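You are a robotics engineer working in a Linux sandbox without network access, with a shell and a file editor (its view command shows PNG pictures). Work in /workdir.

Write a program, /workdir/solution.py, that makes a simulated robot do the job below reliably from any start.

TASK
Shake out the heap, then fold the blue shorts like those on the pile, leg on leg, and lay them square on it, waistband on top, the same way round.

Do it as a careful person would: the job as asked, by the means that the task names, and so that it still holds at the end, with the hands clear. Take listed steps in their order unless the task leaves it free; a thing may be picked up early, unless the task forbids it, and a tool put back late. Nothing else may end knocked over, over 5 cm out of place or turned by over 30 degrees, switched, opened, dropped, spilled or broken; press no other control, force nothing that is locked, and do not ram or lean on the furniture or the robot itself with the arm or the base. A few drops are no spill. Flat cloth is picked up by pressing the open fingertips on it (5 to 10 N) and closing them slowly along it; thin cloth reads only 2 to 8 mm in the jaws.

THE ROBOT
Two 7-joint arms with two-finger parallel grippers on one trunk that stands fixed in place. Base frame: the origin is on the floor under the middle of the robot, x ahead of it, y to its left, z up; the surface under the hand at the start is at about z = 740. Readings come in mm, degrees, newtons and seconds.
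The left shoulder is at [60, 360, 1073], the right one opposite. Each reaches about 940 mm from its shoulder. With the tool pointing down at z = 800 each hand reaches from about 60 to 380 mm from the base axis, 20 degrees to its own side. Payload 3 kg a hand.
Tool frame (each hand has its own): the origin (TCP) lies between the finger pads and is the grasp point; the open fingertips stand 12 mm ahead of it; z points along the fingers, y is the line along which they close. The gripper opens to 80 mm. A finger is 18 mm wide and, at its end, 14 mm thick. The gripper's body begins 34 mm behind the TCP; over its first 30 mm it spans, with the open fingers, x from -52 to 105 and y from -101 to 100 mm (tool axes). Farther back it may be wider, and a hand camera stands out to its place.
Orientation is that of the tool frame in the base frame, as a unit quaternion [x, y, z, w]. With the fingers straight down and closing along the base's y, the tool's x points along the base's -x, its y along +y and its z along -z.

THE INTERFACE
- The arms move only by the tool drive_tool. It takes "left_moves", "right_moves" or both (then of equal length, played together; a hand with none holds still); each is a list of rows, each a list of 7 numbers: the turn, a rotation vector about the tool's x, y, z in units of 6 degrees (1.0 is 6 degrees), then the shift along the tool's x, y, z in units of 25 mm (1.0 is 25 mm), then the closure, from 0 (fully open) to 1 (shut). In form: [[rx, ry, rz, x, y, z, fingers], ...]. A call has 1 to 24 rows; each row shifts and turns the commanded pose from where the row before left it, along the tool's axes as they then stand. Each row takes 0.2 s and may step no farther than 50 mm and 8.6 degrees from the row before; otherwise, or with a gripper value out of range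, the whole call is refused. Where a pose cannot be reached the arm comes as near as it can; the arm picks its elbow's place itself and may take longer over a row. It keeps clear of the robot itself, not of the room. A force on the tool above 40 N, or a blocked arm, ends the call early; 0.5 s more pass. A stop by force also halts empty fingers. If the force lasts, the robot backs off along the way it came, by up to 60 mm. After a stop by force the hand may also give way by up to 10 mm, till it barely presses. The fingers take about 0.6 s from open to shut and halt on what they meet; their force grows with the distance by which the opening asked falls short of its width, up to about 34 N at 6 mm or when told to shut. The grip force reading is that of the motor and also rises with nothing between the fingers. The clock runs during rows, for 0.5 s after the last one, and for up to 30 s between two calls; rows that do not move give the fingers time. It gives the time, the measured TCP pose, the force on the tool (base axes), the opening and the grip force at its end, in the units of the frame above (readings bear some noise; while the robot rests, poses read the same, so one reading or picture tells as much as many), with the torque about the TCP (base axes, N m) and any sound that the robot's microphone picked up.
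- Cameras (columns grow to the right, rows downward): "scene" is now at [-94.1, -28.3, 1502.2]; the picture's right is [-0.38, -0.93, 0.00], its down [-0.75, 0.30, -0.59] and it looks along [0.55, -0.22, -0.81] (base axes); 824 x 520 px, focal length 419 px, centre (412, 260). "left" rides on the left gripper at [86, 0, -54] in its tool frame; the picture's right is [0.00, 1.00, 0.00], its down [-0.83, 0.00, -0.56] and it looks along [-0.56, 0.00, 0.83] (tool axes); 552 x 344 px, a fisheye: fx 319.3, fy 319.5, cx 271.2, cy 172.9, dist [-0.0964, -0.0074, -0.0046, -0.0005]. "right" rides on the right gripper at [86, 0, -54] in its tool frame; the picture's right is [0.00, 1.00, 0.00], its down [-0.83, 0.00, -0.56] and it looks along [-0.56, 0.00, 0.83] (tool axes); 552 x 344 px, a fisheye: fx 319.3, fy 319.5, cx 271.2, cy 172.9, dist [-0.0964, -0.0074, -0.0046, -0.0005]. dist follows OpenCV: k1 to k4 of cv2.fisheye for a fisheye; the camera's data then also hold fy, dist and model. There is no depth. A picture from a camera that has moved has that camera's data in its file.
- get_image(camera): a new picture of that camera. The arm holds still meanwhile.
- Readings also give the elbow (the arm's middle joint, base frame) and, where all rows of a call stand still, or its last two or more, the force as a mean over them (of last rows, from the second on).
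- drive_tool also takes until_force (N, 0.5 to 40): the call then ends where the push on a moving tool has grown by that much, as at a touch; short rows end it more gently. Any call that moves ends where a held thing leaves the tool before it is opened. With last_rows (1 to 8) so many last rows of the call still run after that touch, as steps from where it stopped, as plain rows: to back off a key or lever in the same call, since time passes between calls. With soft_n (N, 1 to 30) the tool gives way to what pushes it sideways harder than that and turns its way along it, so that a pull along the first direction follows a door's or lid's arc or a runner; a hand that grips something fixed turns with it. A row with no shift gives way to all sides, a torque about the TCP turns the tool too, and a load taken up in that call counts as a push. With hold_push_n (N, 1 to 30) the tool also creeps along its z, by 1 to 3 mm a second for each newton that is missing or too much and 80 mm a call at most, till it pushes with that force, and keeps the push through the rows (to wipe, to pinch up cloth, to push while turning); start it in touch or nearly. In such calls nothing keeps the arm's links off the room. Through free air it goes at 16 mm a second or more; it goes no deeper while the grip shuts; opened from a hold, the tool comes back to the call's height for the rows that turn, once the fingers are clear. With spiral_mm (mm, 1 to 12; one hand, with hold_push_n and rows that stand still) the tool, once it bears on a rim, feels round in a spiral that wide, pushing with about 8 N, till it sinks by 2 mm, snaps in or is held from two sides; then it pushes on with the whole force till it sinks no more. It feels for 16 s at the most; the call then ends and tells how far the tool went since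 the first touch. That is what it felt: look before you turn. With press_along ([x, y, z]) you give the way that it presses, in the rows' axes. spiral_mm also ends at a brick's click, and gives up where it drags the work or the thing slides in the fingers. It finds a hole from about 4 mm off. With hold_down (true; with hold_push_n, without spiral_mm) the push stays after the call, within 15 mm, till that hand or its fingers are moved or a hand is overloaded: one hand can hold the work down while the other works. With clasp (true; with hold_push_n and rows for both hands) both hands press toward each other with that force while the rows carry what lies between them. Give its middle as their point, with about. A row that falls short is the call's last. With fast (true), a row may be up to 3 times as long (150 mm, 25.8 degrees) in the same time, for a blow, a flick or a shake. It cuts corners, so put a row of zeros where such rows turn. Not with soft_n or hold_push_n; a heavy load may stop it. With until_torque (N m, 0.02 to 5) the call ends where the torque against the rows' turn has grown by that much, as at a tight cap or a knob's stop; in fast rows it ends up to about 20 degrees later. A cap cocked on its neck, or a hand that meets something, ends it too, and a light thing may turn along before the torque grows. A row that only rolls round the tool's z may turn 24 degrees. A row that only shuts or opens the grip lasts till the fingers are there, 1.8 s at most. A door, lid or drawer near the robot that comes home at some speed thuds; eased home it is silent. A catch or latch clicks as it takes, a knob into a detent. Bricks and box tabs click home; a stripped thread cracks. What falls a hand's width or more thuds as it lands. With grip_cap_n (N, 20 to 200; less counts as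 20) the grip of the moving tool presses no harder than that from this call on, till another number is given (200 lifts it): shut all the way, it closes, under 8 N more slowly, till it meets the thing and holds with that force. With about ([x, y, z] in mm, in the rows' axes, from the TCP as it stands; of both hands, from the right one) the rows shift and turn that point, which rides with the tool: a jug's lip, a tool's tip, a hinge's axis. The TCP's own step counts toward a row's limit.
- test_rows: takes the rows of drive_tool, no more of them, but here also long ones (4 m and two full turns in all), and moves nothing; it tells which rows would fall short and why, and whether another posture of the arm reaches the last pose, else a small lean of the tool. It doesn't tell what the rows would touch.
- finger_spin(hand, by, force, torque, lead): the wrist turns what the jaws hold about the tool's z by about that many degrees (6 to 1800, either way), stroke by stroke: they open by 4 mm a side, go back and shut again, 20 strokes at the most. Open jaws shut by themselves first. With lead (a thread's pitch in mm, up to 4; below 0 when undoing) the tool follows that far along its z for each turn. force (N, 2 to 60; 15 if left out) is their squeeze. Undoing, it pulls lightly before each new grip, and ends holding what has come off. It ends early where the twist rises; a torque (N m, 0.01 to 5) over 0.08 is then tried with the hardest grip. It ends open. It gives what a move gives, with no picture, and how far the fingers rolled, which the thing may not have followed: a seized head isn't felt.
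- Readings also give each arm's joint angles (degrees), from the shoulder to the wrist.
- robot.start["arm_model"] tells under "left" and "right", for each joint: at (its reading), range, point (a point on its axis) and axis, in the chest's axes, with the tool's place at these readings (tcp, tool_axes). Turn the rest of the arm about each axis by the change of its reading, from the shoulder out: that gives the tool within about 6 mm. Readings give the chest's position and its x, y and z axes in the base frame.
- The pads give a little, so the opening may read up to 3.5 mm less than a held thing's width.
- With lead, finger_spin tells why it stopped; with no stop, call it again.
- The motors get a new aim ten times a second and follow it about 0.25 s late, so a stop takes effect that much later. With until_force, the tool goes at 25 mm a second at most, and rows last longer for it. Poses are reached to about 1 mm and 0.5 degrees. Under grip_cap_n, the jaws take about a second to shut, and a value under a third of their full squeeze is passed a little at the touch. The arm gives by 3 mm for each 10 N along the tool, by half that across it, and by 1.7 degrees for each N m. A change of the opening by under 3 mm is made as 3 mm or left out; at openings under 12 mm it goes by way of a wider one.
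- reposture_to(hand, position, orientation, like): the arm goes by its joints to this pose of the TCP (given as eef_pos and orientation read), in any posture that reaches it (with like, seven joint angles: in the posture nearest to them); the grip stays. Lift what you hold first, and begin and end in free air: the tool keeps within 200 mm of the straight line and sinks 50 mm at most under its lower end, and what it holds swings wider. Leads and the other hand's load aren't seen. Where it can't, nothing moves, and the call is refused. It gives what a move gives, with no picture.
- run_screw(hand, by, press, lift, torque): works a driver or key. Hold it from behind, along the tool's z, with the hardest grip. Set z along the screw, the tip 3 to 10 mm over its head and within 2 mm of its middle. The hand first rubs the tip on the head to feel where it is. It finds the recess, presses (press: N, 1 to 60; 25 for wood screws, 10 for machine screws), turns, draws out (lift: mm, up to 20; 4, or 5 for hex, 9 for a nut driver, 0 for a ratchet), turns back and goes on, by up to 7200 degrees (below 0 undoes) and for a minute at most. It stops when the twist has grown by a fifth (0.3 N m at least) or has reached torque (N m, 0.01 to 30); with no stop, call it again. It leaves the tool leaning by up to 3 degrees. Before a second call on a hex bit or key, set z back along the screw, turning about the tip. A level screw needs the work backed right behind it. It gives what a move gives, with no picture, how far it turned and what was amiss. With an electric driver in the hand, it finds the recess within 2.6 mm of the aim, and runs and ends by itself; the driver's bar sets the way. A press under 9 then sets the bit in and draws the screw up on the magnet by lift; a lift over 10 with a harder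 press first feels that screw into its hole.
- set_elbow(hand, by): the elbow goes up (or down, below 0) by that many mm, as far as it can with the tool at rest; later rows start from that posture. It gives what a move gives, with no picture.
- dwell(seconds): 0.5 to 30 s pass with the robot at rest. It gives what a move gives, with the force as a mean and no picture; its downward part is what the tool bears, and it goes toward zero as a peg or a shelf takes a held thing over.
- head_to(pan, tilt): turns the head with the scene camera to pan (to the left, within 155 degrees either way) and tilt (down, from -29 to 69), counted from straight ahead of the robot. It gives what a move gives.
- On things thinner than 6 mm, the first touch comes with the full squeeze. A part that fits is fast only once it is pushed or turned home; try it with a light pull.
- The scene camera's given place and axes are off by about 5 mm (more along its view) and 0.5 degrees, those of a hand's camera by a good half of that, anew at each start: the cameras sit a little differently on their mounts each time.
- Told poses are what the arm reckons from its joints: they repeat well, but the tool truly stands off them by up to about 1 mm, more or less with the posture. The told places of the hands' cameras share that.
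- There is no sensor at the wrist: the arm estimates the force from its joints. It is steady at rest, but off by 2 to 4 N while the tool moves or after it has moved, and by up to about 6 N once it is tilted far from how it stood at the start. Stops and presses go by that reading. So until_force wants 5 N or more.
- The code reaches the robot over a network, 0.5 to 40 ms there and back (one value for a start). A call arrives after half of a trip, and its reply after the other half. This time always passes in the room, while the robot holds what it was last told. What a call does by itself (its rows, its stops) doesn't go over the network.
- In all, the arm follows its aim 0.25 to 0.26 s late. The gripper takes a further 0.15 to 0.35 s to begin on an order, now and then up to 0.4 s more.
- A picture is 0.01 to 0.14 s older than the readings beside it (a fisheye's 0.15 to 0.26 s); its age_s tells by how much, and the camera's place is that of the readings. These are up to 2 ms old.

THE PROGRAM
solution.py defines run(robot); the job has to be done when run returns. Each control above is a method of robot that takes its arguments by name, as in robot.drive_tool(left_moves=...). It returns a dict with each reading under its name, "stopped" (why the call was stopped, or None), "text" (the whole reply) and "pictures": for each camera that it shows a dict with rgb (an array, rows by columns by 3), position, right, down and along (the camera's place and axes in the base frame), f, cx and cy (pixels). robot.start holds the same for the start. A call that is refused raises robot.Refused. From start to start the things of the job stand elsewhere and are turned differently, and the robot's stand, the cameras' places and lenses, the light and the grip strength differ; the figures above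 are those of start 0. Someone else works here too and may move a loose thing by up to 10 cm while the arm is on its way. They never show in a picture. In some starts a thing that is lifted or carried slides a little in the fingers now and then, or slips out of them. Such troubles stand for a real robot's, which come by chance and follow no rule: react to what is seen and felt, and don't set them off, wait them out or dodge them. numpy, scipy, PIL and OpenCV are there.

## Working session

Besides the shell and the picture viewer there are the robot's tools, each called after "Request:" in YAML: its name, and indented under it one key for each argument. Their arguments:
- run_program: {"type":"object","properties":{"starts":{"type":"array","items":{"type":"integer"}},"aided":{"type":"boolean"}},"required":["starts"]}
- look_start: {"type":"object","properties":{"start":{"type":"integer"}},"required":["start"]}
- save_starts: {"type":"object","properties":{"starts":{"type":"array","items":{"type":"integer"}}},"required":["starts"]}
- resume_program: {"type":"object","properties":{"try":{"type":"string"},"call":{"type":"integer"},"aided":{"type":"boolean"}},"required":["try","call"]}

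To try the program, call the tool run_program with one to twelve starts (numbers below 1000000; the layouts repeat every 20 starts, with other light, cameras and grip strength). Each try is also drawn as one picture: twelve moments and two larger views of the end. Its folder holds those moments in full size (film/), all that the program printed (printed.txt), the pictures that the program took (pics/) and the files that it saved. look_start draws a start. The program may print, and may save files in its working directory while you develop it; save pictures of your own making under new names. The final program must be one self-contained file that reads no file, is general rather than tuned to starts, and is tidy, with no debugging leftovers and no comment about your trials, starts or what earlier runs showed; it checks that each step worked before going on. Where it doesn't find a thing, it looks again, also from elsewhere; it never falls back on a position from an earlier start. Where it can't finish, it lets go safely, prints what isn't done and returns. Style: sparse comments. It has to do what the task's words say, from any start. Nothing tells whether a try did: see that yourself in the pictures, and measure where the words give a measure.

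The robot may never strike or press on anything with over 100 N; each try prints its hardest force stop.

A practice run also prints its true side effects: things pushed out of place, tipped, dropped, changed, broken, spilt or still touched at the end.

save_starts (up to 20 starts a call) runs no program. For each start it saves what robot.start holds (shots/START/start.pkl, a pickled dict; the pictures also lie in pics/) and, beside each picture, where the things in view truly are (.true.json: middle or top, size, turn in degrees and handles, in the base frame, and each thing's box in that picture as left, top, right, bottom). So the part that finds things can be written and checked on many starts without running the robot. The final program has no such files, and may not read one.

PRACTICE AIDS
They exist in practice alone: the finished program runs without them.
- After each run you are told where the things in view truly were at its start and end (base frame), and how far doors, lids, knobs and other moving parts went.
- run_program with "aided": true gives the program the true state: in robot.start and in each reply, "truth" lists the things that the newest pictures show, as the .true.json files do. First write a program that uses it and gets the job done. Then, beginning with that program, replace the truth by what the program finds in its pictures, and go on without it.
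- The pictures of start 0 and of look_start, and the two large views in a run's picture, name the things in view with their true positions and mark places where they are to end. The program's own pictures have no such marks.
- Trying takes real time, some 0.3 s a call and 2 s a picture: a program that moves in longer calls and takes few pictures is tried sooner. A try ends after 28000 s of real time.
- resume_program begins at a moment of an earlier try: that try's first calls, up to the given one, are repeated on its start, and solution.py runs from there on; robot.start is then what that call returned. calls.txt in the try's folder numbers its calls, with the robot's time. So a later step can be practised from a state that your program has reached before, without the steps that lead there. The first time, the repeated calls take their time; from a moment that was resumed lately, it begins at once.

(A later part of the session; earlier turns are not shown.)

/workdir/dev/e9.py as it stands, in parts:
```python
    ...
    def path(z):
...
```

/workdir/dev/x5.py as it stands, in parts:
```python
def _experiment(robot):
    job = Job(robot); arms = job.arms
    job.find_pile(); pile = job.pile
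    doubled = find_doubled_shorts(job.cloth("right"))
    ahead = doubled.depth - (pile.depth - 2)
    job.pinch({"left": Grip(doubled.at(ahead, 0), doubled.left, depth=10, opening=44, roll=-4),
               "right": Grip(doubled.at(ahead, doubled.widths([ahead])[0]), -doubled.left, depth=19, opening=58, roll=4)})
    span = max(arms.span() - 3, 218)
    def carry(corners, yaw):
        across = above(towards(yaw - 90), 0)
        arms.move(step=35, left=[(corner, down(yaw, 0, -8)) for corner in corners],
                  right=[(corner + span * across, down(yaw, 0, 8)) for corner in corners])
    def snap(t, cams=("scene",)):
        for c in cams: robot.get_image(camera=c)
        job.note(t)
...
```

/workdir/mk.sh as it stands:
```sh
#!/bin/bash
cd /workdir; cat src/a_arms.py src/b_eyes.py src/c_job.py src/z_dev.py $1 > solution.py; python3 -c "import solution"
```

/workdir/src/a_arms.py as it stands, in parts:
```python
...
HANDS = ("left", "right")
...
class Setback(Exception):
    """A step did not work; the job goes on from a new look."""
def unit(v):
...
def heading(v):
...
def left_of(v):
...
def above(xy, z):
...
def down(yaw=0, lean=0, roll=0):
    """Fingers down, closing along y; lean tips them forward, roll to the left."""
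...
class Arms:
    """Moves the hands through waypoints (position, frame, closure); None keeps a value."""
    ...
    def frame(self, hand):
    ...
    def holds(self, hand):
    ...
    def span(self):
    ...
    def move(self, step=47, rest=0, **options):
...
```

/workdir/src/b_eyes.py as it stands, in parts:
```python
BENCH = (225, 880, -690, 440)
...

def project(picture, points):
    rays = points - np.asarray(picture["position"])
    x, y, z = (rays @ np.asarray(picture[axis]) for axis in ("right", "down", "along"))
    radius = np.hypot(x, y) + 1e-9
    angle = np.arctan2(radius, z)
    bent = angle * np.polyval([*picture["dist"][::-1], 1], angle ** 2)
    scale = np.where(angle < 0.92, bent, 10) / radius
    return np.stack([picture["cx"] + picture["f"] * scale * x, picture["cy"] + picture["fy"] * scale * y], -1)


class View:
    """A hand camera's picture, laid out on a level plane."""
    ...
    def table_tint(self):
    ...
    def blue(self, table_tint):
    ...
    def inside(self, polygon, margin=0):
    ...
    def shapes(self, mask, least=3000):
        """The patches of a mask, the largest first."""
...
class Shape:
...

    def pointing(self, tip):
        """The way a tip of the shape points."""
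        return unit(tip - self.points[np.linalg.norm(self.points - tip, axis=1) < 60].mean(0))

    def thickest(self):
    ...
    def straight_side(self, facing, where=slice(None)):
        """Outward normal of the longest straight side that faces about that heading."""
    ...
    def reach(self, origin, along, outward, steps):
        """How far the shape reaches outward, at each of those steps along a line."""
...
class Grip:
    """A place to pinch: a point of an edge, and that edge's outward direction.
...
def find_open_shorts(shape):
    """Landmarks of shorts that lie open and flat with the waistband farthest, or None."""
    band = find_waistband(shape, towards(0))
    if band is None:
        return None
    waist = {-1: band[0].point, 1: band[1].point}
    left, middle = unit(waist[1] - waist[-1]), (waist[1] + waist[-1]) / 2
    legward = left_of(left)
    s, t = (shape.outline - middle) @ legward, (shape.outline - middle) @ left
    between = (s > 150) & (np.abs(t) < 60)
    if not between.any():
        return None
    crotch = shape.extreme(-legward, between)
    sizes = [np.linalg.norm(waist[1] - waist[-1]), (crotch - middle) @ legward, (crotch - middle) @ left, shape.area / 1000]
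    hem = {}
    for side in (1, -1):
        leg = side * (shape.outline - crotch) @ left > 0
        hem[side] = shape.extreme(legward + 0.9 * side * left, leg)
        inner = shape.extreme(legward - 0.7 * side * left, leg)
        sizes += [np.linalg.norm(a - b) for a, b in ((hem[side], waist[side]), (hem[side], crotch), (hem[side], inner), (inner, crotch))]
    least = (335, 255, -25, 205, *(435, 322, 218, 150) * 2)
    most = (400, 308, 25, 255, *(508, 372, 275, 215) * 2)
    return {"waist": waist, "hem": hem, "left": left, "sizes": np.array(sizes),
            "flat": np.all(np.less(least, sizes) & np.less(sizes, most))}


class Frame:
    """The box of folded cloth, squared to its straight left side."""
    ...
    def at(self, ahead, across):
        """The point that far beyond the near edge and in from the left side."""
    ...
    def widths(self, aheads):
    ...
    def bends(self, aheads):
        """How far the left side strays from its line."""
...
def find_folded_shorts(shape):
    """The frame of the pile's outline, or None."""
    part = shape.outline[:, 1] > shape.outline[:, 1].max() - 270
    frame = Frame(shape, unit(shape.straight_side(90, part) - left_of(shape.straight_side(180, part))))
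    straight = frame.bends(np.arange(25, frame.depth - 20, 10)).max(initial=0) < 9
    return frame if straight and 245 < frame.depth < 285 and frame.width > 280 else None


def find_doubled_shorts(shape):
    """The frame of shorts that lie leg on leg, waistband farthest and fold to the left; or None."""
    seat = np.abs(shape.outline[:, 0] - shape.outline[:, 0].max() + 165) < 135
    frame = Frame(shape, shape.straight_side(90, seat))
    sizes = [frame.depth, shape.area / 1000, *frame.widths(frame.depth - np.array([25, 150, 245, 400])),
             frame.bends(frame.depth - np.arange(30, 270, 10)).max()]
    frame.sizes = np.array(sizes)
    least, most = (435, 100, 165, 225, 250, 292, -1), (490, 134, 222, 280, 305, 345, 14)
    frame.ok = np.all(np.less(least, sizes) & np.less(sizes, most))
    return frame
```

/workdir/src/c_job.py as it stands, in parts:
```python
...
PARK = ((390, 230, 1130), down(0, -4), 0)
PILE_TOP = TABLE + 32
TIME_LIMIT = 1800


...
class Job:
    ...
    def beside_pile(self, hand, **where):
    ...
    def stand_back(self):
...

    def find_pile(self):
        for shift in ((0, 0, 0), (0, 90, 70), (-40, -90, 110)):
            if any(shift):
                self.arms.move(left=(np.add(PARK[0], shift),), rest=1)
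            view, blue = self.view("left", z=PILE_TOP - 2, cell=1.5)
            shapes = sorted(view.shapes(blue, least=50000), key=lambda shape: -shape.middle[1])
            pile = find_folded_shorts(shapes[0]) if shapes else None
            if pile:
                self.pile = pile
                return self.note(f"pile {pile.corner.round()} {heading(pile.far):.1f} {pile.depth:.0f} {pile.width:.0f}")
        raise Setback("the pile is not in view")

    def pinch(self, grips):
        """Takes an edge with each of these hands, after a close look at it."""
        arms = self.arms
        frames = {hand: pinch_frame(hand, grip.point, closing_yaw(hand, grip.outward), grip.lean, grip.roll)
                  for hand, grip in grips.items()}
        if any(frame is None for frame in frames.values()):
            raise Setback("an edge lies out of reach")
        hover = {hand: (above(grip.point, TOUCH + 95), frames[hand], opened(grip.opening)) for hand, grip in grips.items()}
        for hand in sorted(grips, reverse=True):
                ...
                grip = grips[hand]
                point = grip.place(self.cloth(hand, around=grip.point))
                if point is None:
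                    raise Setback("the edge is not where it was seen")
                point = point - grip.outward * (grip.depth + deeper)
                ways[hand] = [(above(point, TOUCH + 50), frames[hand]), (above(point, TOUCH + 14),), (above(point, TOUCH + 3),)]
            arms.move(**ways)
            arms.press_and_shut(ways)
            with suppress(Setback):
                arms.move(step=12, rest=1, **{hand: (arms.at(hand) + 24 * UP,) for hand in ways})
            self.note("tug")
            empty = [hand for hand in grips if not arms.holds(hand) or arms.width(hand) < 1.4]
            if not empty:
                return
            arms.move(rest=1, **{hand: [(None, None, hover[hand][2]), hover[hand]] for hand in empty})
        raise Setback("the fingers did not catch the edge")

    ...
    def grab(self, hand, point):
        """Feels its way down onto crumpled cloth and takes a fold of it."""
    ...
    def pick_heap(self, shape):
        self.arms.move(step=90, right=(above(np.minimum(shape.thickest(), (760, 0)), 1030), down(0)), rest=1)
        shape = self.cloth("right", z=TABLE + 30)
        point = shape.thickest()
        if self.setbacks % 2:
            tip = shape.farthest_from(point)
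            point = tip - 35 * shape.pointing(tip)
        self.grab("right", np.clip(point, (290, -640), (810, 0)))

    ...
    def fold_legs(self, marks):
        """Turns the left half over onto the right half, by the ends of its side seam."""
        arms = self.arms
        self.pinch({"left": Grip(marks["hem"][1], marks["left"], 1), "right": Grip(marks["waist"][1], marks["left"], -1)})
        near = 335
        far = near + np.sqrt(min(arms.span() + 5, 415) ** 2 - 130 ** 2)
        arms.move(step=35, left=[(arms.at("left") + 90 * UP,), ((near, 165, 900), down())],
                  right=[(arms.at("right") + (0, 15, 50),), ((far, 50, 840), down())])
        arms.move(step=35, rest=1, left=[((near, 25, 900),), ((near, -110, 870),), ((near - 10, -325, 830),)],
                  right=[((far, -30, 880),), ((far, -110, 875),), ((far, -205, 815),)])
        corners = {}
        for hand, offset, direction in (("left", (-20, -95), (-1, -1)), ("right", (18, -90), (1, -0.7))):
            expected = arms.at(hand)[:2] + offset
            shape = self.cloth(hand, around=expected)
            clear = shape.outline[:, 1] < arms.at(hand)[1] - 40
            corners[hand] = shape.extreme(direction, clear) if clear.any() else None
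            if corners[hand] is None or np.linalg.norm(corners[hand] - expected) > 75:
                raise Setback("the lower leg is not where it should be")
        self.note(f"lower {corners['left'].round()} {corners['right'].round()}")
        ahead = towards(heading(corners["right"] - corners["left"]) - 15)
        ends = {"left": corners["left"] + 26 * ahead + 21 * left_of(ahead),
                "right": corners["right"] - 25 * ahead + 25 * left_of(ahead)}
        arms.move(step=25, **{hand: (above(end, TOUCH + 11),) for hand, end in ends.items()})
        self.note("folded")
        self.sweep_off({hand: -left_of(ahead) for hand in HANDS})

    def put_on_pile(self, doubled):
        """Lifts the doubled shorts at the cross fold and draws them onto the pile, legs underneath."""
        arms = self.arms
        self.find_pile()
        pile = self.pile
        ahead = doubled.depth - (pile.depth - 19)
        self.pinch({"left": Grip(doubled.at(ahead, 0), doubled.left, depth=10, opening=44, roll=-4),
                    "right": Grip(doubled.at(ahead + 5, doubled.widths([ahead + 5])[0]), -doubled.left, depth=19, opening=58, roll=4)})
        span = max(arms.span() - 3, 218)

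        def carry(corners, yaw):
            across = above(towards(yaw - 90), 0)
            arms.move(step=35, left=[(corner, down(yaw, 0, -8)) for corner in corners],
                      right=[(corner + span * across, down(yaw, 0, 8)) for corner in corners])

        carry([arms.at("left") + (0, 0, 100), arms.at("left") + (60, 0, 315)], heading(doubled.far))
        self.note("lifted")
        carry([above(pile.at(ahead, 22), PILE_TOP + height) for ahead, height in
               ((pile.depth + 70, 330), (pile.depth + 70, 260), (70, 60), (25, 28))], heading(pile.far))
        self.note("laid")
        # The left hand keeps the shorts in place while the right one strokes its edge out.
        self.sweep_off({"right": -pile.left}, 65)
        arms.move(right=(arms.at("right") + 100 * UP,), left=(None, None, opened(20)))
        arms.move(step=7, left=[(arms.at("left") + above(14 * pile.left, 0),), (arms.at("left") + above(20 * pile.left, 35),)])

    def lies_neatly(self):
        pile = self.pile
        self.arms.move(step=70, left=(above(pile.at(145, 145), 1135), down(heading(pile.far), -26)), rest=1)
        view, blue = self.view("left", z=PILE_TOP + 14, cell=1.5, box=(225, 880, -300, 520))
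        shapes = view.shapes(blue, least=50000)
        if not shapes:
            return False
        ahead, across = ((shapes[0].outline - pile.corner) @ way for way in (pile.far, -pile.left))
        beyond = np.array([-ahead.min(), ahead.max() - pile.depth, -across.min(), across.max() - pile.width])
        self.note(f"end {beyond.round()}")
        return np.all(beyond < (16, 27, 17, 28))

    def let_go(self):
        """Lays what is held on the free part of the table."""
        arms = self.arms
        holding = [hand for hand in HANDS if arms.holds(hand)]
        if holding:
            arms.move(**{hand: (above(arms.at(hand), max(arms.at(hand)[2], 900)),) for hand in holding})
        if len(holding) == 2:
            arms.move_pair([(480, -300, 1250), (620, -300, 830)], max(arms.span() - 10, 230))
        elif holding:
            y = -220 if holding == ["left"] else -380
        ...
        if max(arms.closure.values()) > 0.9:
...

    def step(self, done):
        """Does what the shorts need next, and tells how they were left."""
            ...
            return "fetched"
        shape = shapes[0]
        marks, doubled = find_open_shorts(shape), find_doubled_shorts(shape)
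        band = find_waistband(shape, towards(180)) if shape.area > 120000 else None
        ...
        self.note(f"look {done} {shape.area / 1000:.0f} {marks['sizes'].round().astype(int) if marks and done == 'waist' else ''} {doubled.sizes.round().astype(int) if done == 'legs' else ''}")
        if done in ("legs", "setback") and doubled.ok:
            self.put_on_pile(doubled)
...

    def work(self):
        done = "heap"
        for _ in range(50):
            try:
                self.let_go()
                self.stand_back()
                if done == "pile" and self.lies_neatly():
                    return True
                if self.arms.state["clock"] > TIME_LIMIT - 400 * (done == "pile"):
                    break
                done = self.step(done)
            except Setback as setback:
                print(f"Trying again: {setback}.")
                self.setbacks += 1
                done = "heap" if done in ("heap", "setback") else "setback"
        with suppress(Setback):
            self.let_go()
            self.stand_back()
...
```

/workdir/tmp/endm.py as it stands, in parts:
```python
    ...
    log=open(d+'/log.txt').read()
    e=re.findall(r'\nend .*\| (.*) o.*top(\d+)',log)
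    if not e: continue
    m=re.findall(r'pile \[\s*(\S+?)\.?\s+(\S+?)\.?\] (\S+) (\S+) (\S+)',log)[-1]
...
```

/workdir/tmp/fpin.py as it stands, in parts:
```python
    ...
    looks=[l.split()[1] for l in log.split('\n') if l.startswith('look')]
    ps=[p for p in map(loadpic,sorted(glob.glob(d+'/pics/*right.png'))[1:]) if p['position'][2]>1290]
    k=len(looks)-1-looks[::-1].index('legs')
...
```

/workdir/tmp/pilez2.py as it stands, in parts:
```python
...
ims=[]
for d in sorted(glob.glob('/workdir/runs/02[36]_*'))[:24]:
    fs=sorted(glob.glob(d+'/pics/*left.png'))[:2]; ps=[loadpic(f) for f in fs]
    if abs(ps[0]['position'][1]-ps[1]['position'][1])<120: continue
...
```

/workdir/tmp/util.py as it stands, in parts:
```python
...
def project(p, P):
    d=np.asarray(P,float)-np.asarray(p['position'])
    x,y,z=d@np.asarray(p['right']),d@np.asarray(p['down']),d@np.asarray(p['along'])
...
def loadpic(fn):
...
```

```bash
cd /workdir; tail -32 runs/026_start34/log.txt | sed -E 's/\|.*//' | cut -c1-330; tail -30 runs/026_start34/calls.txt | cut -c1-200; grep -B6 -A8 'slipped' runs/023_*/log.txt | sed -E 's/\|.*//' | cut -c1-300
```

```text
tug t=244 n=130 L[396 -162 774] w4.0 F[2 -0 -2] R[761 -550 951] w3.6 F[-3 -1 -1] 
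J pair n=132 L[500 -26 1311] q[20 10 25 71 -4 100 -46] e[169 284 1371] R[500 -534 1309] q[-3 -13 -16 98 -4 95 -108] e[63 -382 1399]
J pair n=133 L[500 -10 1310] q[18 8 25 74 -3 99 -48] e[159 291 1376] R[500 -550 1310] q[-4 -12 -17 96 -4 96 -110] e[69 -384 1399]
span 540 t=250 n=133 L[500 -10 1310] w4.0 F[2 -2 -2] R[500 -550 1310] w3.6 F[-2 4 -3] 
J pair n=134 L[450 -10 1280] q[17 -3 26 91 1 92 -48] e[105 309 1392] R[450 -550 1280] q[-4 -22 -17 110 -6 91 -110] e[10 -381 1395]
J pair n=135 L[184 -20 1301] q[27 -32 31 110 16 98 -34] e[-55 371 1379] R[185 -560 1300] q[-12 -59 -19 127 -18 110 -118] e[-173 -337 1301]
J pair n=136 L[186 -20 1110] q[29 -35 37 140 21 71 -37] e[-75 379 1370] R[184 -560 1111] q[-17 -72 -28 159 -27 91 -117] e[-218 -313 1237]
J pair n=137 L[756 -19 768] q[19 71 17 52 -20 56 -54] e[358 229 1100] R[755 -559 765] q[0 58 -21 79 24 48 -118] e[368 -388 1177]
look tips 167   t=269 n=141 L[390 229 1130] w79.6 F[3 0 -1] R[317 -299 1247] w79.8 F[-2 -1 1] 
pinch t=278 n=149 L[343 -173 755] w50.0 F[2 1 8] R[373 -475 756] w49.8 F[-2 -2 2] 
pinch t=279 n=150 L[343 -173 755] w50.0 F[2 1 8] R[373 -475 755] w49.6 F[-5 -3 8] 
pinch t=282 n=151 L[344 -174 756] w2.1 F[4 -1 8] R[374 -474 755] w9.7 F[0 -1 10] 
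tug t=283 n=152 L[342 -172 775] w2.1 F[3 0 -3] R[373 -475 776] w9.4 F[-0 -1 -1] 
J pair n=154 L[498 -140 1311] q[36 24 20 53 -9 97 -38] e[205 220 1330] R[501 -421 1309] q[32 -21 -30 102 -10 97 -88] e[41 -421 1393]
   note t=290.4 ["stopped in row 13 (left hand): the force on the tool changed by as much as was asked; the commanded pose now lies on the row's line, as far along as the tool got"]
J pair n=155 L[499 -116 1310] q[34 23 20 53 -8 101 -39] e[205 227 1333] R[501 -444 1310] q[31 -21 -32 102 -11 96 -91] e[40 -423 1393]
span 322 t=290 n=155 L[499 -116 1310] w2.1 F[2 -3 -3] R[501 -444 1310] w9.4 F[-1 2 -1] 
J pair n=156 L[450 -118 1280] q[34 15 22 68 -6 98 -36] e[174 247 1357] R[449 -440 1280] q[30 -33 -29 115 -15 94 -86] e[-17 -450 1377]
J pair n=157 L[185 -131 1301] q[41 -9 31 93 5 94 -18] e[49 313 1396] R[185 -452 1302] q[18 -72 -14 130 -16 120 -84] e[-195 -467 1247]
J pair n=158 L[185 -130 1111] q[42 -10 32 123 6 67 -19] e[39 320 1396] R[185 -451 1110] q[13 -93 -24 164 -25 108 -84] e[-245 -463 1131]
J pair n=159 L[728 -129 763] q[29 73 12 52 -16 41 -48] e[335 185 1089] R[729 -451 766] q[136 -59 -138 92 -50 49 -71] e[318 -528 1183]
look waist 209 [350 284 -16 209 478 339 243 182 494 300 192 197]  t=315 n=164 L[389 231 1127] w80.0 F[1 0 -2] R[319 -298 1249] w80.0 F[-1 -1 0] 
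pinch t=325 n=172 L[277 -43 754] w54.0 F[2 1 8] R[251 -509 758] w54.0 F[-1 -1 8] 
pinch t=333 n=173 L[278 -44 754] w4.4 F[3 -2 8] R[251 -508 758] w1.9 F[-0 -2 9] 
tug t=334 n=174 L[276 -42 774] w4.2 F[2 1 -2] R[250 -508 779] w1.9 F[-2 -1 -0] 
J pair n=176 L[500 -61 1311] q[44 16 0 62 -0 102 -46] e[178 246 1355] R[501 -500 1310] q[22 -18 -31 99 -10 96 -100] e[48 -411 1395]
J pair n=178 L[500 -10 1310] q[41 7 -1 74 0 98 -50] e[151 283 1377] R[500 -550 1310] q[20 -15 -36 96 -8 96 -106] e[60 -412 1395]
span 540 t=345 n=178 L[500 -10 1310] w3.1 F[1 -1 -1] R[500 -550 1310] w1.9 F[-1 -2 -0] 
J pair n=179 L[452 -10 1279] q[47 -2 -4 91 -0 92 -47] e[111 313 1392] R[451 -550 1280] q[21 -27 -34 110 -15 93 -102] e[-2 -433 1385]
J pair n=180 L[184 -21 1300] q[57 -26 11 111 5 95 -23] e[9 409 1392] R[184 -560 1300] q[6 -66 -24 126 -24 116 -105] e[-193 -419 1271]
J pair n=181 L[185 -20 1110] q[57 -28 14 141 7 67 -24] e[-0 416 1389] R[183 -560 1110] q[-1 -82 -36 158 -36 100 -104] e[-245 -402 1183]
J pair n=182 L[755 -17 765] q[30 70 -3 53 3 55 -62] e[343 201 1106] R[753 -556 763] q[132 -67 -136 78 -51 56 -82] e[314 -553 1142]
158 297.0 s drive_tool
159 301.6 s drive_tool
160 303.2 s drive_tool
161 304.6 s drive_tool
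162 309.6 s drive_tool
163 315.2 s reposture_to
164 315.2 s get_image
165 317.5 s drive_tool
166 319.2 s set_elbow
167 321.5 s drive_tool
168 322.4 s set_elbow
169 322.4 s get_image
170 322.4 s get_image
171 323.9 s drive_tool
172 325.0 s drive_tool
173 332.9 s drive_tool
174 334.0 s drive_tool
175 335.4 s drive_tool
176 338.7 s drive_tool
177 344.0 s drive_tool
178 344.8 s drive_tool
179 348.2 s drive_tool
180 350.1 s drive_tool
181 352.6 s drive_tool
182 357.2 s drive_tool
183 358.3 s drive_tool
184 359.3 s drive_tool
185 364.7 s drive_tool
186 370.2 s reposture_to
187 371.5 s drive_tool
runs/023_start18/log.txt-span 384 t=163 n=83 L[500 -87 1310] w2.8 F[-1 -0 -4] R[501 -472 1311] w9.4 F[-1 1 0] 
runs/023_start18/log.txt-look waist 127   t=183 n=95 L[391 232 1128] w79.8 F[-0 0 -1] R[320 -299 1250] w79.8 F[-1 -1 0] 
runs/023_start18/log.txt-pinch t=193 n=103 L[350 5 754] w53.5 F[-2 3 10] R[510 -439 759] w53.5 F[0 -0 6] 
runs/023_start18/log.txt-pinch t=200 n=104 L[351 4 755] w3.5 F[1 -1 8] R[510 -439 755] w3.1 F[-2 1 7] 
runs/023_start18/log.txt-tug t=202 n=105 L[350 6 775] w3.1 F[0 0 -2] R[509 -439 777] w3.1 F[-1 -0 0] 
runs/023_start18/log.txt-span 538 t=210 n=108 L[501 -12 1310] w3.1 F[-0 -4 -2] R[502 -550 1310] w2.8 F[-1 5 -2] 
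runs/023_start18/log.txt:SETBACK the cloth slipped from the left hand goal [185 -21 1110] [185 -559 1110] t=218 n=113 L[184 -19 1302] w0.7 F[-0 1 -1] R[185 -559 1301] w2.8 F[-1 -0 -1] 
runs/023_start18/log.txt-   note t=218.3 ['left hand out of reach, approached as far as the arm can: row 1 (row 1: the arm would meet the other arm; short by 19.0 mm and 0.0 degrees)', 'the right upper arm leant on something, up to 9 N', 'stopped in row 1 (left hand): the held thing left the tool; t
runs/023_start18/log.txt-look setback 57   t=236 n=123 L[390 230 1130] w79.8 F[-0 -0 0] R[320 -300 1250] w79.8 F[-1 0 -1] 
runs/023_start18/log.txt-   note t=244.3 ["stopped in row 14 (right hand): the force on the tool changed by as much as was asked; the commanded pose now lies on the row's line, as far along as the tool got"]
runs/023_start18/log.txt-pinch t=245 n=129 L[390 230 1130] w79.8 F[1 1 -1] R[554 -307 768] w56.0 F[-0 -1 7] 
runs/023_start18/log.txt-pinch t=250 n=130 L[390 230 1130] w79.8 F[1 1 -1] R[554 -308 762] w2.1 F[-2 -1 8] 
runs/023_start18/log.txt-trail 483 [ 428. -199.] t=266 n=137 L[334 -105 1100] w79.8 F[0 2 -2] R[761 -550 950] w1.8 F[-1 0 1] 
runs/023_start18/log.txt-pinch t=270 n=141 L[432 -205 754] w53.5 F[-1 2 9] R[760 -550 951] w1.8 F[-1 3 -1] 
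runs/023_start18/log.txt-pinch t=276 n=142 L[433 -206 754] w3.5 F[0 0 8] R[760 -550 951] w1.8 F[-1 3 -1] 
```

```bash
cd /workdir/tmp; cat > chk.py <<'E'
import sys,glob,json,re
sys.path.insert(0,'/workdir')
from util import loadpic
import numpy as np, cv2, solution as S
def pshape(p,tint,z=760,**k):
    v=S.View(p,z=z,cell=1.5,**k); return sorted(v.shapes(v.blue(tint),least=50000),key=lambda s:-s.middle[1])[0]
for d in sorted(glob.glob('/workdir/runs/02[36]_*')):
    log=open(d+'/log.txt').read()
    if '\nend ' not in log: continue
    ps=[loadpic(f) for f in sorted(glob.glob(d+'/pics/*left.png'))]
    tint=S.View(ps[1]).table_tint(); sh=pshape(ps[1],tint)
    part = sh.outline[:, 1] > sh.outline[:, 1].max() - 270
    pile = S.Frame(sh, S.unit(sh.straight_side(90, part) - S.left_of(sh.straight_side(180, part))))
    k=[i for i,p in enumerate(ps) if p['position'][2]>1190 and p['along'][2]<-.97][-1]
    top=pshape(ps[k],tint,786,box=(225,880,-300,520))
    ahead, across = ((top.outline - pile.corner) @ way for way in (pile.far, -pile.left))
    beyond = np.array([-ahead.min(), ahead.max() - pile.depth, -across.min(), across.max() - pile.width])
    out=np.array([-cv2.pointPolygonTest(sh.outline.astype(np.float32),tuple(map(float,q)),True) for q in top.outline]); j=out.argmax()
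    s=''
    if k+1<len(ps):
        sl=pshape(ps[k+1],tint); r=sl.reach(pile.corner,-pile.left,pile.far,np.arange(30,150,10))-pile.depth; s=f'slant {r.min():.0f} {r.max():.0f}'
    looks=[l.split()[1] for l in log.split('\n') if l.startswith('look')]
    rs=[p for p in map(loadpic,sorted(glob.glob(d+'/pics/*right.png'))[1:]) if p['position'][2]>1290]
    v=S.View(rs[len(looks)-1-looks[::-1].index('legs')]); b=v.blue(S.View(rs[0]).table_tint())&~v.inside(sh.outline,18)
    db=S.find_doubled_shorts(v.shapes(b)[0])
    e=re.findall(r'\nend .*\| (.*) o.*top(\d+)',log); P=np.array(re.findall(r'-?\d+',e[-1][0]),float).reshape(4,3)
    hb=(-(P[:2,:2]-pile.corner)@pile.left).max()
    print(d.split('/')[-1],f'{pile.depth:.0f} {pile.width:.0f}',beyond.round(),f'out {out[j]:.0f} at ({ahead[j]:.0f},{across[j]:.0f})',s,f'doubled {db.width:.0f} {db.depth:.0f} -> {hb:.0f}')
E
python3 chk.py
```

```text
023_start11 277 313 [ 5.  7.  4. 19.] out 21 at (156,332)  doubled 325 466 -> 324
023_start12 275 309 [-3. 16.  6.  3.] out 27 at (219,310)  doubled 328 460 -> 310
023_start16 269 307 [-3. 20. -5. 13.] out 24 at (224,224)  doubled 341 466 -> 320
023_start17 273 309 [-2.  7. -8. 15.] out 29 at (231,231)  doubled 332 475 -> 320
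023_start19 273 310 [-3. 19. -5. 22.] out 24 at (277,215)  doubled 329 467 -> 335
023_start24 271 306 [-3. 23. -3.  7.] out 23 at (294,160)  doubled 321 453 -> 318
023_start27 266 303 [-3.  4.  3.  3.] out 20 at (201,303)  doubled 326 461 -> 306
023_start8 268 303 [-3. 11. -0. 10.] out 39 at (238,232)  doubled 326 466 -> 304
023_start9 271 306 [-1. 14. -7. 12.] out 22 at (277,211)  doubled 335 465 -> 327
026_start20 264 299 [-2. -6. -2. 14.] out 28 at (231,218) slant 3 12 doubled 315 473 -> 311
026_start21 271 306 [ 9.  5. -1. 16.] out 19 at (249,211) slant 14 24 doubled 313 462 -> 328
026_start22 275 310 [ 11.  12.   5. -11.] out 14 at (-11,19) slant 24 32 doubled 308 464 -> 293
026_start23 275 311 [ 3. 12.  3.  9.] out 36 at (247,231) slant 26 35 doubled 310 464 -> 312
026_start25 273 308 [ 9. 17. -6.  2.] out 18 at (290,160) slant 16 28 doubled 309 462 -> 308
026_start26 272 309 [-2. 23. 10. -0.] out 23 at (295,139) slant 23 48 doubled 332 466 -> 306
026_start30 269 307 [ 6.  4. -3. -2.] out 23 at (240,217) slant 8 14 doubled 308 470 -> 292
026_start33 268 302 [ 4. -3.  4.  8.] out 14 at (195,307) slant 8 19 doubled 319 468 -> 308
026_start35 270 305 [ 9. -3. -7.  2.] out 22 at (240,214) slant 9 15 doubled 330 474 -> 308
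026_start38 273 308 [ 9.  9.  0. 10.] out 30 at (259,222) slant 15 36 doubled 319 464 -> 321
```

```bash
cd /workdir; mkdir -p dev/bak026; cp src/*.py dev/bak026/; python3 - <<'E'
import re
b=open('src/b_eyes.py').read()
def sub(s,a,c):
    assert s.count(a)==1,(s.count(a),a)
    return s.replace(a,c)
b=sub(b,'''def project(picture, points):''','''def fits(sizes, least, most):
    return bool(np.all(np.less(least, sizes) & np.less(sizes, most)))


def project(picture, points):''')
b=sub(b,'''    def pointing(self, tip):''','''    def distance_to(self, point):
        """How far the point lies outside the shape."""
        return -cv2.pointPolygonTest(self.outline.astype(np.float32), tuple(map(float, point)), True)

    def pointing(self, tip):''')
b=sub(b,'''    return {"waist": waist, "hem": hem, "left": left, "sizes": np.array(sizes),
            "flat": np.all(np.less(least, sizes) & np.less(sizes, most))}''','''    return {"waist": waist, "hem": hem, "left": left, "flat": fits(sizes, least, most)}''')
b=sub(b,'''    straight = frame.bends(np.arange(25, frame.depth - 20, 10)).max(initial=0) < 9
    return frame if straight and 245 < frame.depth < 285 and frame.width > 280 else None''','''    sizes = [frame.depth, frame.width, frame.bends(np.arange(25, frame.depth - 20, 10)).max(initial=0)]
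    return frame if fits(sizes, (252, 286, -1), (290, 900, 9)) else None''')
b=sub(b,'''    frame.sizes = np.array(sizes)
    least, most = (435, 100, 165, 225, 250, 292, -1), (490, 134, 222, 280, 305, 345, 14)
    frame.ok = np.all(np.less(least, sizes) & np.less(sizes, most))
    return frame''','''    return frame if fits(sizes, (435, 100, 165, 220, 245, 287, -1), (490, 134, 222, 280, 305, 345, 14)) else None''')
open('src/b_eyes.py','w').write(b)

c=open('src/c_job.py').read()
c=re.sub(r'(?m)^ *self\.note\(.*\n','',c)
c=sub(c,'''TIME_LIMIT = 1800
''','''TIME_LIMIT = 2000
TIME_TO_REFOLD = 900
''')
c=sub(c,c[c.index('    def find_pile(self):'):c.index('    def pinch(self, grips):')],'''    def pile_shape(self, z=PILE_TOP - 12, box=BENCH):
        view, blue = self.view("left", z=z, cell=1.5, box=box)
        return max(view.shapes(blue, least=50000), key=lambda shape: shape.middle[1], default=None)

    def sees_pile(self):
        shape = self.pile_shape()
        pile = shape and find_folded_shorts(shape)
        self.pile = pile or self.pile
        return bool(pile)

    def find_pile(self):
        for shift in ((0, 90, 70), (-40, -90, 110), (0, 0, 0)):
            if self.sees_pile():
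                return
            self.arms.move(left=(np.add(PARK[0], shift),), rest=1)
        raise Setback("the pile is not in view")

''')
c=sub(c,'''np.clip(point, (290, -640), (810, 0))''','''np.clip(point, (265, -640), (810, 0))''')
c=sub(c,'''corners["left"] + 26 * ahead + 21 * left_of(ahead),''','''corners["left"] + 19 * ahead + 7 * left_of(ahead),''')
c=sub(c,'''corners["right"] - 25 * ahead + 25 * left_of(ahead)}''','''corners["right"] - 31 * ahead + 13 * left_of(ahead)}''')
c=sub(c,'''ahead = doubled.depth - (pile.depth - 19)''','''ahead = doubled.depth - (pile.depth - 24)''')
c=sub(c,'''Grip(doubled.at(ahead + 5, doubled.widths([ahead + 5])[0]), -doubled.left, depth=19, opening=58, roll=4)})''','''Grip(doubled.at(ahead, doubled.widths([ahead])[0]), -doubled.left, depth=19, opening=58, roll=4)})''')
c=sub(c,'''above(pile.at(ahead, 22), PILE_TOP + height)''','''above(pile.at(ahead, 26), PILE_TOP + height)''')
c=sub(c,'''((pile.depth + 70, 330), (pile.depth + 70, 260), (70, 60), (25, 28))''','''((pile.depth + 62, 330), (pile.depth + 62, 260), (68, 60), (23, 28))''')
c=sub(c,c[c.index('    def lies_neatly(self):'):c.index('    def let_go(self):')],'''    def lies_neatly(self):
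        """The shorts reach the pile's far edge and stick out nowhere."""
        pile = self.pile
        # Seen at a slant, a waistband that lies on the far edge shows beyond it.
        slanted = self.pile_shape()
        self.arms.move(step=70, left=(above(pile.at(145, 145), 1135), down(heading(pile.far), -26)), rest=1)
        top = self.pile_shape(z=PILE_TOP + 14, box=(225, 880, -300, 520))
        if not slanted or not top:
            return False
        waistband = slanted.reach(pile.corner, -pile.left, pile.far, np.arange(30, 150, 10)).min() - pile.depth
        ahead, across = ((top.outline - pile.corner) @ way for way in (pile.far, -pile.left))
        beyond = [-ahead.min(), ahead.max() - pile.depth, -across.min(), across.max() - pile.width,
                  max(map(pile.shape.distance_to, top.outline[::2]))]
        return fits([waistband, *beyond], (4, *[-25] * 5), (60, 16, 19, 15, 22, 32))

''')
c=sub(c,c[c.index('    def step(self, done):'):c.index('        shape = shapes[0]\n        marks, doubled')],'''    def fetch(self):
        """Takes the shorts off the pile, or from beside it, with the left hand."""
        shapes = self.beside_pile("left")
        self.grab("left", shapes[0].thickest() if shapes and shapes[0].area > 15000 else self.pile.at(130, 100))
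        return "fetched"

    def step(self, done):
        """Does what the shorts need next, and tells how they were left."""
        if done == "pile":
            return self.fetch()
        if self.pile is None:
            self.find_pile()
        elif done in ("heap", "fetched", "setback"):
            self.sees_pile()
        shapes = self.beside_pile("right")
        if not shapes or shapes[0].thickest()[1] > -20 or self.pile.shape.distance_to(shapes[0].middle) < 60:
            return self.fetch()
''')
c=sub(c,'''if done in ("legs", "setback") and doubled.ok:''','''if done in ("legs", "setback") and doubled:''')
c=sub(c,c[c.index('    def work(self):'):c.index('        with suppress(Setback):\n            self.let_go()')],'''    def work(self):
        done, setbacks_in_a_row = "heap", 0
        while setbacks_in_a_row < 10:
            try:
                self.let_go()
                self.stand_back()
                if done == "pile" and self.lies_neatly():
                    return True
                if self.arms.state["clock"] > TIME_LIMIT - TIME_TO_REFOLD * (done == "pile"):
                    break
                done, setbacks_in_a_row = self.step(done), 0
            except Setback as setback:
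                print(f"Trying again: {setback}.")
                self.setbacks += 1
                setbacks_in_a_row += 1
                done = "heap" if done in ("heap", "setback") else "setback"
''')
open('src/c_job.py','w').write(c)
E
cat > src/z_dev.py <<'E'


import sys as _sys
def _note(s): open("log.txt", "a").write(s + "\n")
_f = lambda v: "[" + " ".join(f"{x:.0f}" for x in v) + "]"
def _line(arms, tag):
    r = arms.state
    s = f"{tag} t={r['clock']:.0f} n={_N[0]}"
    for h in HANDS:
        s += f" {h[0].upper()}{_f(r[h + '_eef_pos'])} w{r[h + '_width']:.1f} F{_f(r[h + '_ft_force'])}"
    for t in r.get("truth", []) or []:
        if t.get("name", "").startswith("blue"):
            s += " | " + " ".join(_f(c) for c in t["own_corners"]) + f" o{t['lies_open']} top{t['top_z']:.0f}"
            for h in HANDS:
                if arms.holds(h):
                    d = np.linalg.norm(np.array(t["own_corners"]) - arms.at(h), axis=1)
                    s += f" {h[0].upper()}={['h0', 'h1', 'w1', 'w0'][d.argmin()]}+{d.min():.0f}"
    _note(s)
_N = [0]; _S = {}
_fits = fits
def fits(sizes, least, most):
    _S[_sys._getframe(1).f_code.co_name] = sizes
    return _fits(sizes, least, most)
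def _wrap(cls, name, before=None, after=None):
    old = getattr(cls, name)
    def new(self, *a, **k):
        caller = _sys._getframe(1).f_code.co_name
        if before: before(self, caller, *a, **k)
        out = old(self, *a, **k)
        if after: after(self, caller, out, *a, **k)
        return out
    setattr(cls, name, new)
_J = {}
_wrap(Job, "step", before=lambda j, c, done: _J.update(job=j, done=done))
_doubled = find_doubled_shorts
def find_doubled_shorts(shape):
    out = _doubled(shape); done = _J["done"]
    sizes = _S.pop("find_open_shorts", []) if done == "waist" else _S["find_doubled_shorts"] if done == "legs" else []
    _line(_J["job"].arms, f"look {done} {shape.area / 1000:.0f} {_f(sizes) if len(sizes) else ''}")
    return out
_wrap(Job, "sees_pile", after=lambda j, c, out: _line(j.arms, f"pile {j.pile.corner.round()} {heading(j.pile.far):.1f} {j.pile.depth:.0f} {j.pile.width:.0f}" if out else "nopile"))
_wrap(Job, "pinch", after=lambda j, c, out, g: _line(j.arms, "tug"))
_wrap(Job, "fetch", after=lambda j, c, out: _line(j.arms, "fetch"))
_wrap(Job, "shake_and_trail", after=lambda j, c, tip: _line(j.arms, f"trail {np.linalg.norm(tip.point - j.arms.at('right')[:2]):.0f}"))
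_wrap(Job, "sweep_off", before=lambda j, c, *a: _line(j.arms, {"fold_legs": "folded", "put_on_pile": "laid"}.get(c, f"span {j.arms.span():.0f}")))
_wrap(Job, "lies_neatly", after=lambda j, c, out: _line(j.arms, f"end {_f(_S.get('lies_neatly', []))}{'' if out else 'REJ'}"))
_play = Arms.play
def _logged_play(self, tracks, **kw):
    try:
        return _play(self, tracks, **kw)
    except Setback as e:
        _line(self, "SETBACK " + str(e)[:90] + " goal " + " ".join(_f(t[-1][0]) for t in tracks.values()))
        raise
    finally:
        extra = [l for l in self.state["text"].split("\n") if not l.startswith(("stops so", "left_", "right_", "chest", "head", "clock", "truth", "left joints", "right joints"))]
        if extra: _note(f"   note t={self.state['clock']} {str(extra)[:400]}")
        if "hold_push_n" in kw: _line(self, "pinch")
Arms.play = _logged_play
class _Counting:
    def __init__(self, robot): self._r = robot
    def __getattr__(self, name):
        v = getattr(self._r, name)
        if name in ("start", "Refused"): return v
        def call(**kw):
            out = v(**kw); _N[0] += 1
            return out
        return call
_run = run
def run(robot):
    (_experiment if "_experiment" in globals() else _run)(_Counting(robot))
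E
./mk.sh; sed -n '/def fetch/,$p' src/c_job.py; cat tmp/fake.py | head -60; grep -h "note t=" runs/026_*/log.txt | grep -v "force on the tool changed" | cut -c1-330
```

```text
    def fetch(self):
        """Takes the shorts off the pile, or from beside it, with the left hand."""
        shapes = self.beside_pile("left")
        self.grab("left", shapes[0].thickest() if shapes and shapes[0].area > 15000 else self.pile.at(130, 100))
        return "fetched"

    def step(self, done):
        """Does what the shorts need next, and tells how they were left."""
        if done == "pile":
            return self.fetch()
        if self.pile is None:
            self.find_pile()
        elif done in ("heap", "fetched", "setback"):
            self.sees_pile()
        shapes = self.beside_pile("right")
        if not shapes or shapes[0].thickest()[1] > -20 or self.pile.shape.distance_to(shapes[0].middle) < 60:
            return self.fetch()
        shape = shapes[0]
        marks, doubled = find_open_shorts(shape), find_doubled_shorts(shape)
        band = find_waistband(shape, towards(180)) if shape.area > 120000 else None
        if band and abs((band[0].point + band[1].point)[1] / 2 + 290) > 110:
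            band = None
        if done in ("legs", "setback") and doubled:
            self.put_on_pile(doubled)
            return "pile"
        if done in ("waist", "setback") and marks and marks["flat"]:
            self.fold_legs(marks)
            return "legs"
        if done == "waist" and marks and shape.area > 170000:
            self.pinch({hand: tip_grip(shape, shape.extreme(towards(way))) for hand, way in zip(HANDS, (130, -130))})
            self.shake_and_lay(540, 755)
            return "hems"
        if done in ("tips", "hems", "setback") and band:
            self.pinch(dict(zip(HANDS, band)))
            self.shake_and_lay(385, 730)
            return "waist"
        if done == "tips":
            tip = shape.extreme(towards(180))
            tips = sorted((tip, shape.farthest_from(tip)), key=lambda point: -point[1])
            self.pinch({hand: tip_grip(shape, point) for hand, point in zip(HANDS, tips)})
            self.shake_and_lay(540, 755)
            return "hems"
        self.string_out(shape)
        self.shake_and_lay(540, 755)
        return "tips"

    def work(self):
        done, setbacks_in_a_row = "heap", 0
        while setbacks_in_a_row < 10:
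            try:
                self.let_go()
                self.stand_back()
                if done == "pile" and self.lies_neatly():
                    return True
                if self.arms.state["clock"] > TIME_LIMIT - TIME_TO_REFOLD * (done == "pile"):
                    break
                done, setbacks_in_a_row = self.step(done), 0
            except Setback as setback:
                print(f"Trying again: {setback}.")
                self.setbacks += 1
                setbacks_in_a_row += 1
                done = "heap" if done in ("heap", "setback") else "setback"
        with suppress(Setback):
            self.let_go()
            self.stand_back()
        return False


def run(robot):
    if not Job(robot).work():
        print("Not done: the shorts do not lie neatly folded on the pile.")
from marks import *
for l,p,sh in list(looks('012*'))+list(looks('011*')):
    d=S.find_doubled_shorts(sh); print(l,d.sizes.round(),d.ok,d.corner.round(),S.heading(d.far))
for s in (0,1,2,3,4,5,7,8,10,13,14,18):
    p=loadpic(sorted(glob.glob(f'/workdir/runs/014_start{s}/pics/*left.png'))[1])
    v=S.View(p,z=770,cell=1.5); sh=max(v.shapes(v.blue(v.table_tint())),key=lambda s:s.middle[1])
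    a,b=sh.straight_side(90),sh.straight_side(180)
    f=S.Frame(sh,S.unit(a-S.left_of(b)))
    t=json.load(open(f'/workdir/shots/{s}/pics/000_scene.true.json'))['things']; t=max((x for x in t if 'yaw' in x),key=lambda x:x['centre'][2])
    u=S.towards(t['yaw']+90); d=f.corner-t['centre'][:2]
    print(s,round(S.heading(a)-180-t['yaw'],1),round((S.heading(b)-270-t['yaw']+180)%360-180,1),round(d@u),round(d@S.left_of(u)),round(f.depth),round(f.width),f.corner.round())
print(S.closing_yaw('left',S.towards(90)),S.closing_yaw('right',S.towards(-90)),S.closing_yaw('left',S.towards(180)),S.closing_yaw('right',S.towards(180)))
   note t=119.7 ['stopped in row 4 (right hand): the held thing left the tool; the commanded pose is now the measured one']
   note t=107.8 ['stopped in row 4 (right hand): the held thing left the tool; the commanded pose is now the measured one']
   note t=156.2 ['stopped in row 4 (left hand): the held thing left the tool; the commanded pose is now the measured one']
   note t=185.4 ['stopped in row 3 (right hand): the held thing left the tool; the commanded pose is now the measured one']
   note t=139.1 ['stopped in row 1 (right hand): the force on the tool passed its limit at 40 N (the readings are from after the stop); the commanded pose is now the measured one']
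   note t=116.7 ['stopped in row 14 (right hand): the held thing left the tool; the commanded pose is now the measured one']
```

```bash
cd /workdir; python3 - <<'E'
c=open('src/c_job.py').read()
a='''        self.grab("left", shapes[0].thickest() if shapes and shapes[0].area > 15000 else self.pile.at(130, 100))
'''
b='''        aside = shapes and shapes[0].area > (8000 if self.setbacks % 2 else 30000)
        self.grab("left", shapes[0].thickest() if aside else self.pile.at(130, 100))
'''
assert a in c; open('src/c_job.py','w').write(c.replace(a,b))
E
./mk.sh; grep -B4 -A4 "passed its limit" runs/0*/log.txt | sed -E 's/\|.*//' | cut -c1-260 | grep -v ' J ' | tail -60
```

```text
--
runs/017_start8/log.txt-pinch t=325 n=156 L[443 -119 755] w53.7 F[-1 4 7] R[760 -549 950] w3.7 F[0 2 -0] 
runs/017_start8/log.txt-pinch t=332 n=157 L[444 -119 755] w4.8 F[1 0 9] R[760 -549 950] w3.7 F[0 2 -0] 
runs/017_start8/log.txt-span 540 t=336 n=159 L[500 -11 1310] w4.4 F[1 0 -0] R[500 -551 1310] w3.7 F[0 2 -2] 
runs/017_start8/log.txt-front t=345 n=162 L[185 -19 1110] w4.8 F[0 1 -0] R[185 -559 1110] w3.7 F[-1 2 -1] 
runs/017_start8/log.txt:SETBACK a move was stopped: stopped in row 4 (right hand): the force on the tool passed its limit  goal [805 -18 764] [806 -562 763] t=352 n=165 L[786 -17 766] w15.6 F[1 2 -0] R[784 -562 764] w15.6 F[0 2 2] 
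runs/017_start8/log.txt:   note t=352.4 ['stopped in row 4 (right hand): the force on the tool passed its limit at 40 N (the readings are from after the stop); the commanded pose is now the measured one']
runs/017_start8/log.txt-look None None  t=358 n=168 L[388 230 1129] w79.9 F[-1 -0 1] R[322 -298 1251] w79.9 F[-1 1 0] 
runs/017_start8/log.txt-pinch t=365 n=173 L[388 230 1128] w79.9 F[-1 2 1] R[558 -411 755] w79.9 F[0 0 7] 
runs/017_start8/log.txt-pinch t=374 n=174 L[388 230 1128] w79.9 F[-1 2 1] R[558 -410 756] w7.1 F[-2 4 7] 
runs/017_start8/log.txt-trail 298 [ 638. -277.] t=390 n=180 L[334 -105 1099] w79.9 F[-0 3 0] R[760 -548 950] w6.1 F[-2 1 -1] 
--
runs/017_start8/log.txt-pinch t=420 n=197 L[438 -152 756] w53.7 F[-1 4 7] R[758 -550 948] w4.1 F[-2 2 -1] 
runs/017_start8/log.txt-pinch t=422 n=198 L[438 -153 756] w3.1 F[-2 0 7] R[758 -550 948] w4.1 F[-2 2 -1] 
runs/017_start8/log.txt-span 540 t=426 n=200 L[500 -11 1309] w2.7 F[0 1 0] R[500 -551 1310] w4.1 F[0 2 -2] 
runs/017_start8/log.txt-front t=434 n=203 L[186 -20 1110] w2.7 F[-2 1 -1] R[185 -559 1110] w4.1 F[-1 2 0] 
runs/017_start8/log.txt:SETBACK a move was stopped: stopped in row 4 (right hand): the force on the tool passed its limit  goal [804 -20 763] [803 -561 760] t=440 n=206 L[785 -20 763] w16.0 F[1 4 -0] R[784 -561 761] w16.0 F[-2 2 -0] 
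runs/017_start8/log.txt:   note t=440.5 ['stopped in row 4 (right hand): the force on the tool passed its limit at 40 N (the readings are from after the stop); the commanded pose is now the measured one']
runs/017_start8/log.txt-look None None  t=446 n=209 L[389 230 1127] w79.9 F[-2 1 -0] R[320 -301 1249] w79.6 F[1 1 1] 
runs/017_start8/log.txt-pinch t=454 n=214 L[388 229 1127] w79.9 F[1 2 -1] R[666 -281 760] w79.6 F[-2 1 7] 
runs/017_start8/log.txt-pinch t=459 n=215 L[388 230 1127] w79.9 F[1 2 -2] R[666 -282 759] w7.1 F[-1 2 10] 
runs/017_start8/log.txt-trail 188 [ 655. -394.] t=473 n=221 L[336 -105 1100] w79.9 F[1 3 -1] R[764 -547 950] w6.5 F[-0 1 -0] 
--
runs/017_start8/log.txt-pinch t=507 n=239 L[353 -172 754] w54.1 F[-1 5 6] R[762 -551 952] w2.0 F[-1 1 1] 
runs/017_start8/log.txt-pinch t=510 n=240 L[354 -174 755] w4.4 F[-2 1 8] R[762 -551 952] w2.0 F[-1 2 1] 
runs/017_start8/log.txt-span 540 t=514 n=242 L[497 -10 1311] w4.4 F[-1 2 -1] R[499 -548 1309] w2.0 F[-1 2 -3] 
runs/017_start8/log.txt-front t=520 n=245 L[186 -20 1110] w4.4 F[3 2 2] R[185 -560 1110] w2.0 F[-3 4 -1] 
runs/017_start8/log.txt:SETBACK a move was stopped: stopped in row 4 (right hand): the force on the tool passed its limit  goal [806 -21 764] [805 -561 762] t=526 n=248 L[785 -21 764] w16.3 F[1 1 1] R[784 -562 764] w16.3 F[-3 0 -1] 
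runs/017_start8/log.txt:   note t=526.4 ['stopped in row 4 (right hand): the force on the tool passed its limit at 40 N (the readings are from after the stop); the commanded pose is now the measured one']
runs/017_start8/log.txt-look None None  t=532 n=251 L[390 230 1130] w79.9 F[-2 2 0] R[321 -300 1250] w79.9 F[-1 1 -1] 
runs/017_start8/log.txt-pinch t=540 n=256 L[390 231 1130] w79.9 F[0 2 -0] R[626 -448 758] w79.9 F[-2 2 8] 
runs/017_start8/log.txt-pinch t=548 n=257 L[390 231 1130] w79.9 F[1 1 -0] R[626 -447 757] w6.8 F[-1 2 9] 
runs/017_start8/log.txt-trail 395 [ 452. -300.] t=562 n=263 L[336 -106 1099] w79.9 F[-0 5 0] R[758 -550 948] w3.7 F[1 1 -3] 
--
runs/017_start8/log.txt-pinch t=595 n=281 L[355 -141 755] w53.7 F[0 3 7] R[758 -551 949] w3.1 F[0 4 0] 
runs/017_start8/log.txt-pinch t=602 n=282 L[356 -142 755] w4.1 F[0 2 7] R[758 -551 949] w3.1 F[0 4 0] 
runs/017_start8/log.txt-span 540 t=606 n=284 L[501 -11 1311] w3.7 F[-1 -1 -2] R[501 -550 1309] w3.1 F[-2 2 -1] 
runs/017_start8/log.txt-front t=614 n=287 L[185 -21 1110] w3.7 F[-1 1 1] R[186 -561 1110] w3.1 F[-1 3 -2] 
runs/017_start8/log.txt:SETBACK a move was stopped: stopped in row 4 (right hand): the force on the tool passed its limit  goal [804 -20 763] [804 -561 763] t=620 n=290 L[783 -20 764] w16.0 F[2 3 1] R[785 -561 764] w16.3 F[-0 -0 0] 
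runs/017_start8/log.txt:   note t=620.0 ['stopped in row 4 (right hand): the force on the tool passed its limit at 40 N (the readings are from after the stop); the commanded pose is now the measured one']
--
runs/023_start6/log.txt-pinch t=311 n=163 L[784 -21 758] w2.7 F[-1 -3 8] R[306 -369 755] w0.0 F[3 5 8] 
runs/023_start6/log.txt-tug t=313 n=164 L[784 -19 776] w2.5 F[-1 -1 -0] R[305 -370 777] w0.0 F[1 -1 0] 
runs/023_start6/log.txt-pinch t=317 n=168 L[785 -19 776] w2.5 F[0 -1 0] R[321 -368 756] w54.0 F[1 -1 1] 
runs/023_start6/log.txt-pinch t=318 n=169 L[785 -19 776] w2.5 F[0 -1 0] R[320 -368 755] w53.9 F[1 -1 9] 
runs/023_start6/log.txt:   note t=319.4 ['stopped in row 3 (right hand): the force on the tool passed its limit at 40 N (the readings are from after the stop); the commanded pose is now the measured one']
runs/023_start6/log.txt-pinch t=319 n=170 L[785 -19 776] w2.5 F[-1 -1 0] R[320 -368 755] w21.8 F[1 -0 3] 
runs/023_start6/log.txt-pinch t=320 n=171 L[785 -19 776] w2.5 F[-1 -1 0] R[320 -368 755] w2.0 F[1 -2 6] 
runs/023_start6/log.txt-tug t=322 n=172 L[785 -19 776] w2.5 F[-1 -1 0] R[319 -368 777] w2.0 F[1 -0 -1] 
runs/023_start6/log.txt-span 539 t=327 n=175 L[500 -10 1310] w2.7 F[-1 -1 -2] R[500 -550 1309] w2.0 F[1 1 -0] 
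--
runs/026_start34/log.txt-J pair n=62 L[753 -22 763] q[25 71 7 52 -8 56 -58] e[350 212 1100] R[755 -559 766] q[4 59 -26 79 30 49 -121] e[371 -375 1172]
runs/026_start34/log.txt-look tips 165   t=128 n=66 L[389 231 1128] w80.0 F[2 -1 -2] R[319 -303 1250] w80.0 F[-1 -2 -0] 
runs/026_start34/log.txt-pinch t=137 n=74 L[340 -231 755] w54.0 F[2 2 7] R[782 -558 754] w54.0 F[-2 -0 1] 
runs/026_start34/log.txt-pinch t=138 n=75 L[340 -231 755] w54.0 F[2 1 7] R[782 -558 753] w54.4 F[-7 1 8] 
runs/026_start34/log.txt:   note t=139.1 ['stopped in row 1 (right hand): the force on the tool passed its limit at 40 N (the readings are from after the stop); the commanded pose is now the measured one']
runs/026_start34/log.txt-pinch t=139 n=76 L[340 -231 756] w42.8 F[2 0 1] R[782 -559 753] w46.0 F[-2 -0 2] 
runs/026_start34/log.txt-pinch t=141 n=77 L[341 -232 755] w2.7 F[1 1 8] R[784 -559 753] w0.0 F[-1 -0 8] 
runs/026_start34/log.txt-tug t=142 n=78 L[340 -231 775] w2.7 F[3 1 -2] R[783 -559 773] w0.0 F[-0 -2 1] 
runs/026_start34/log.txt-pinch t=146 n=82 L[341 -231 775] w2.7 F[4 0 -2] R[765 -556 756] w53.8 F[-1 -0 5] 
```

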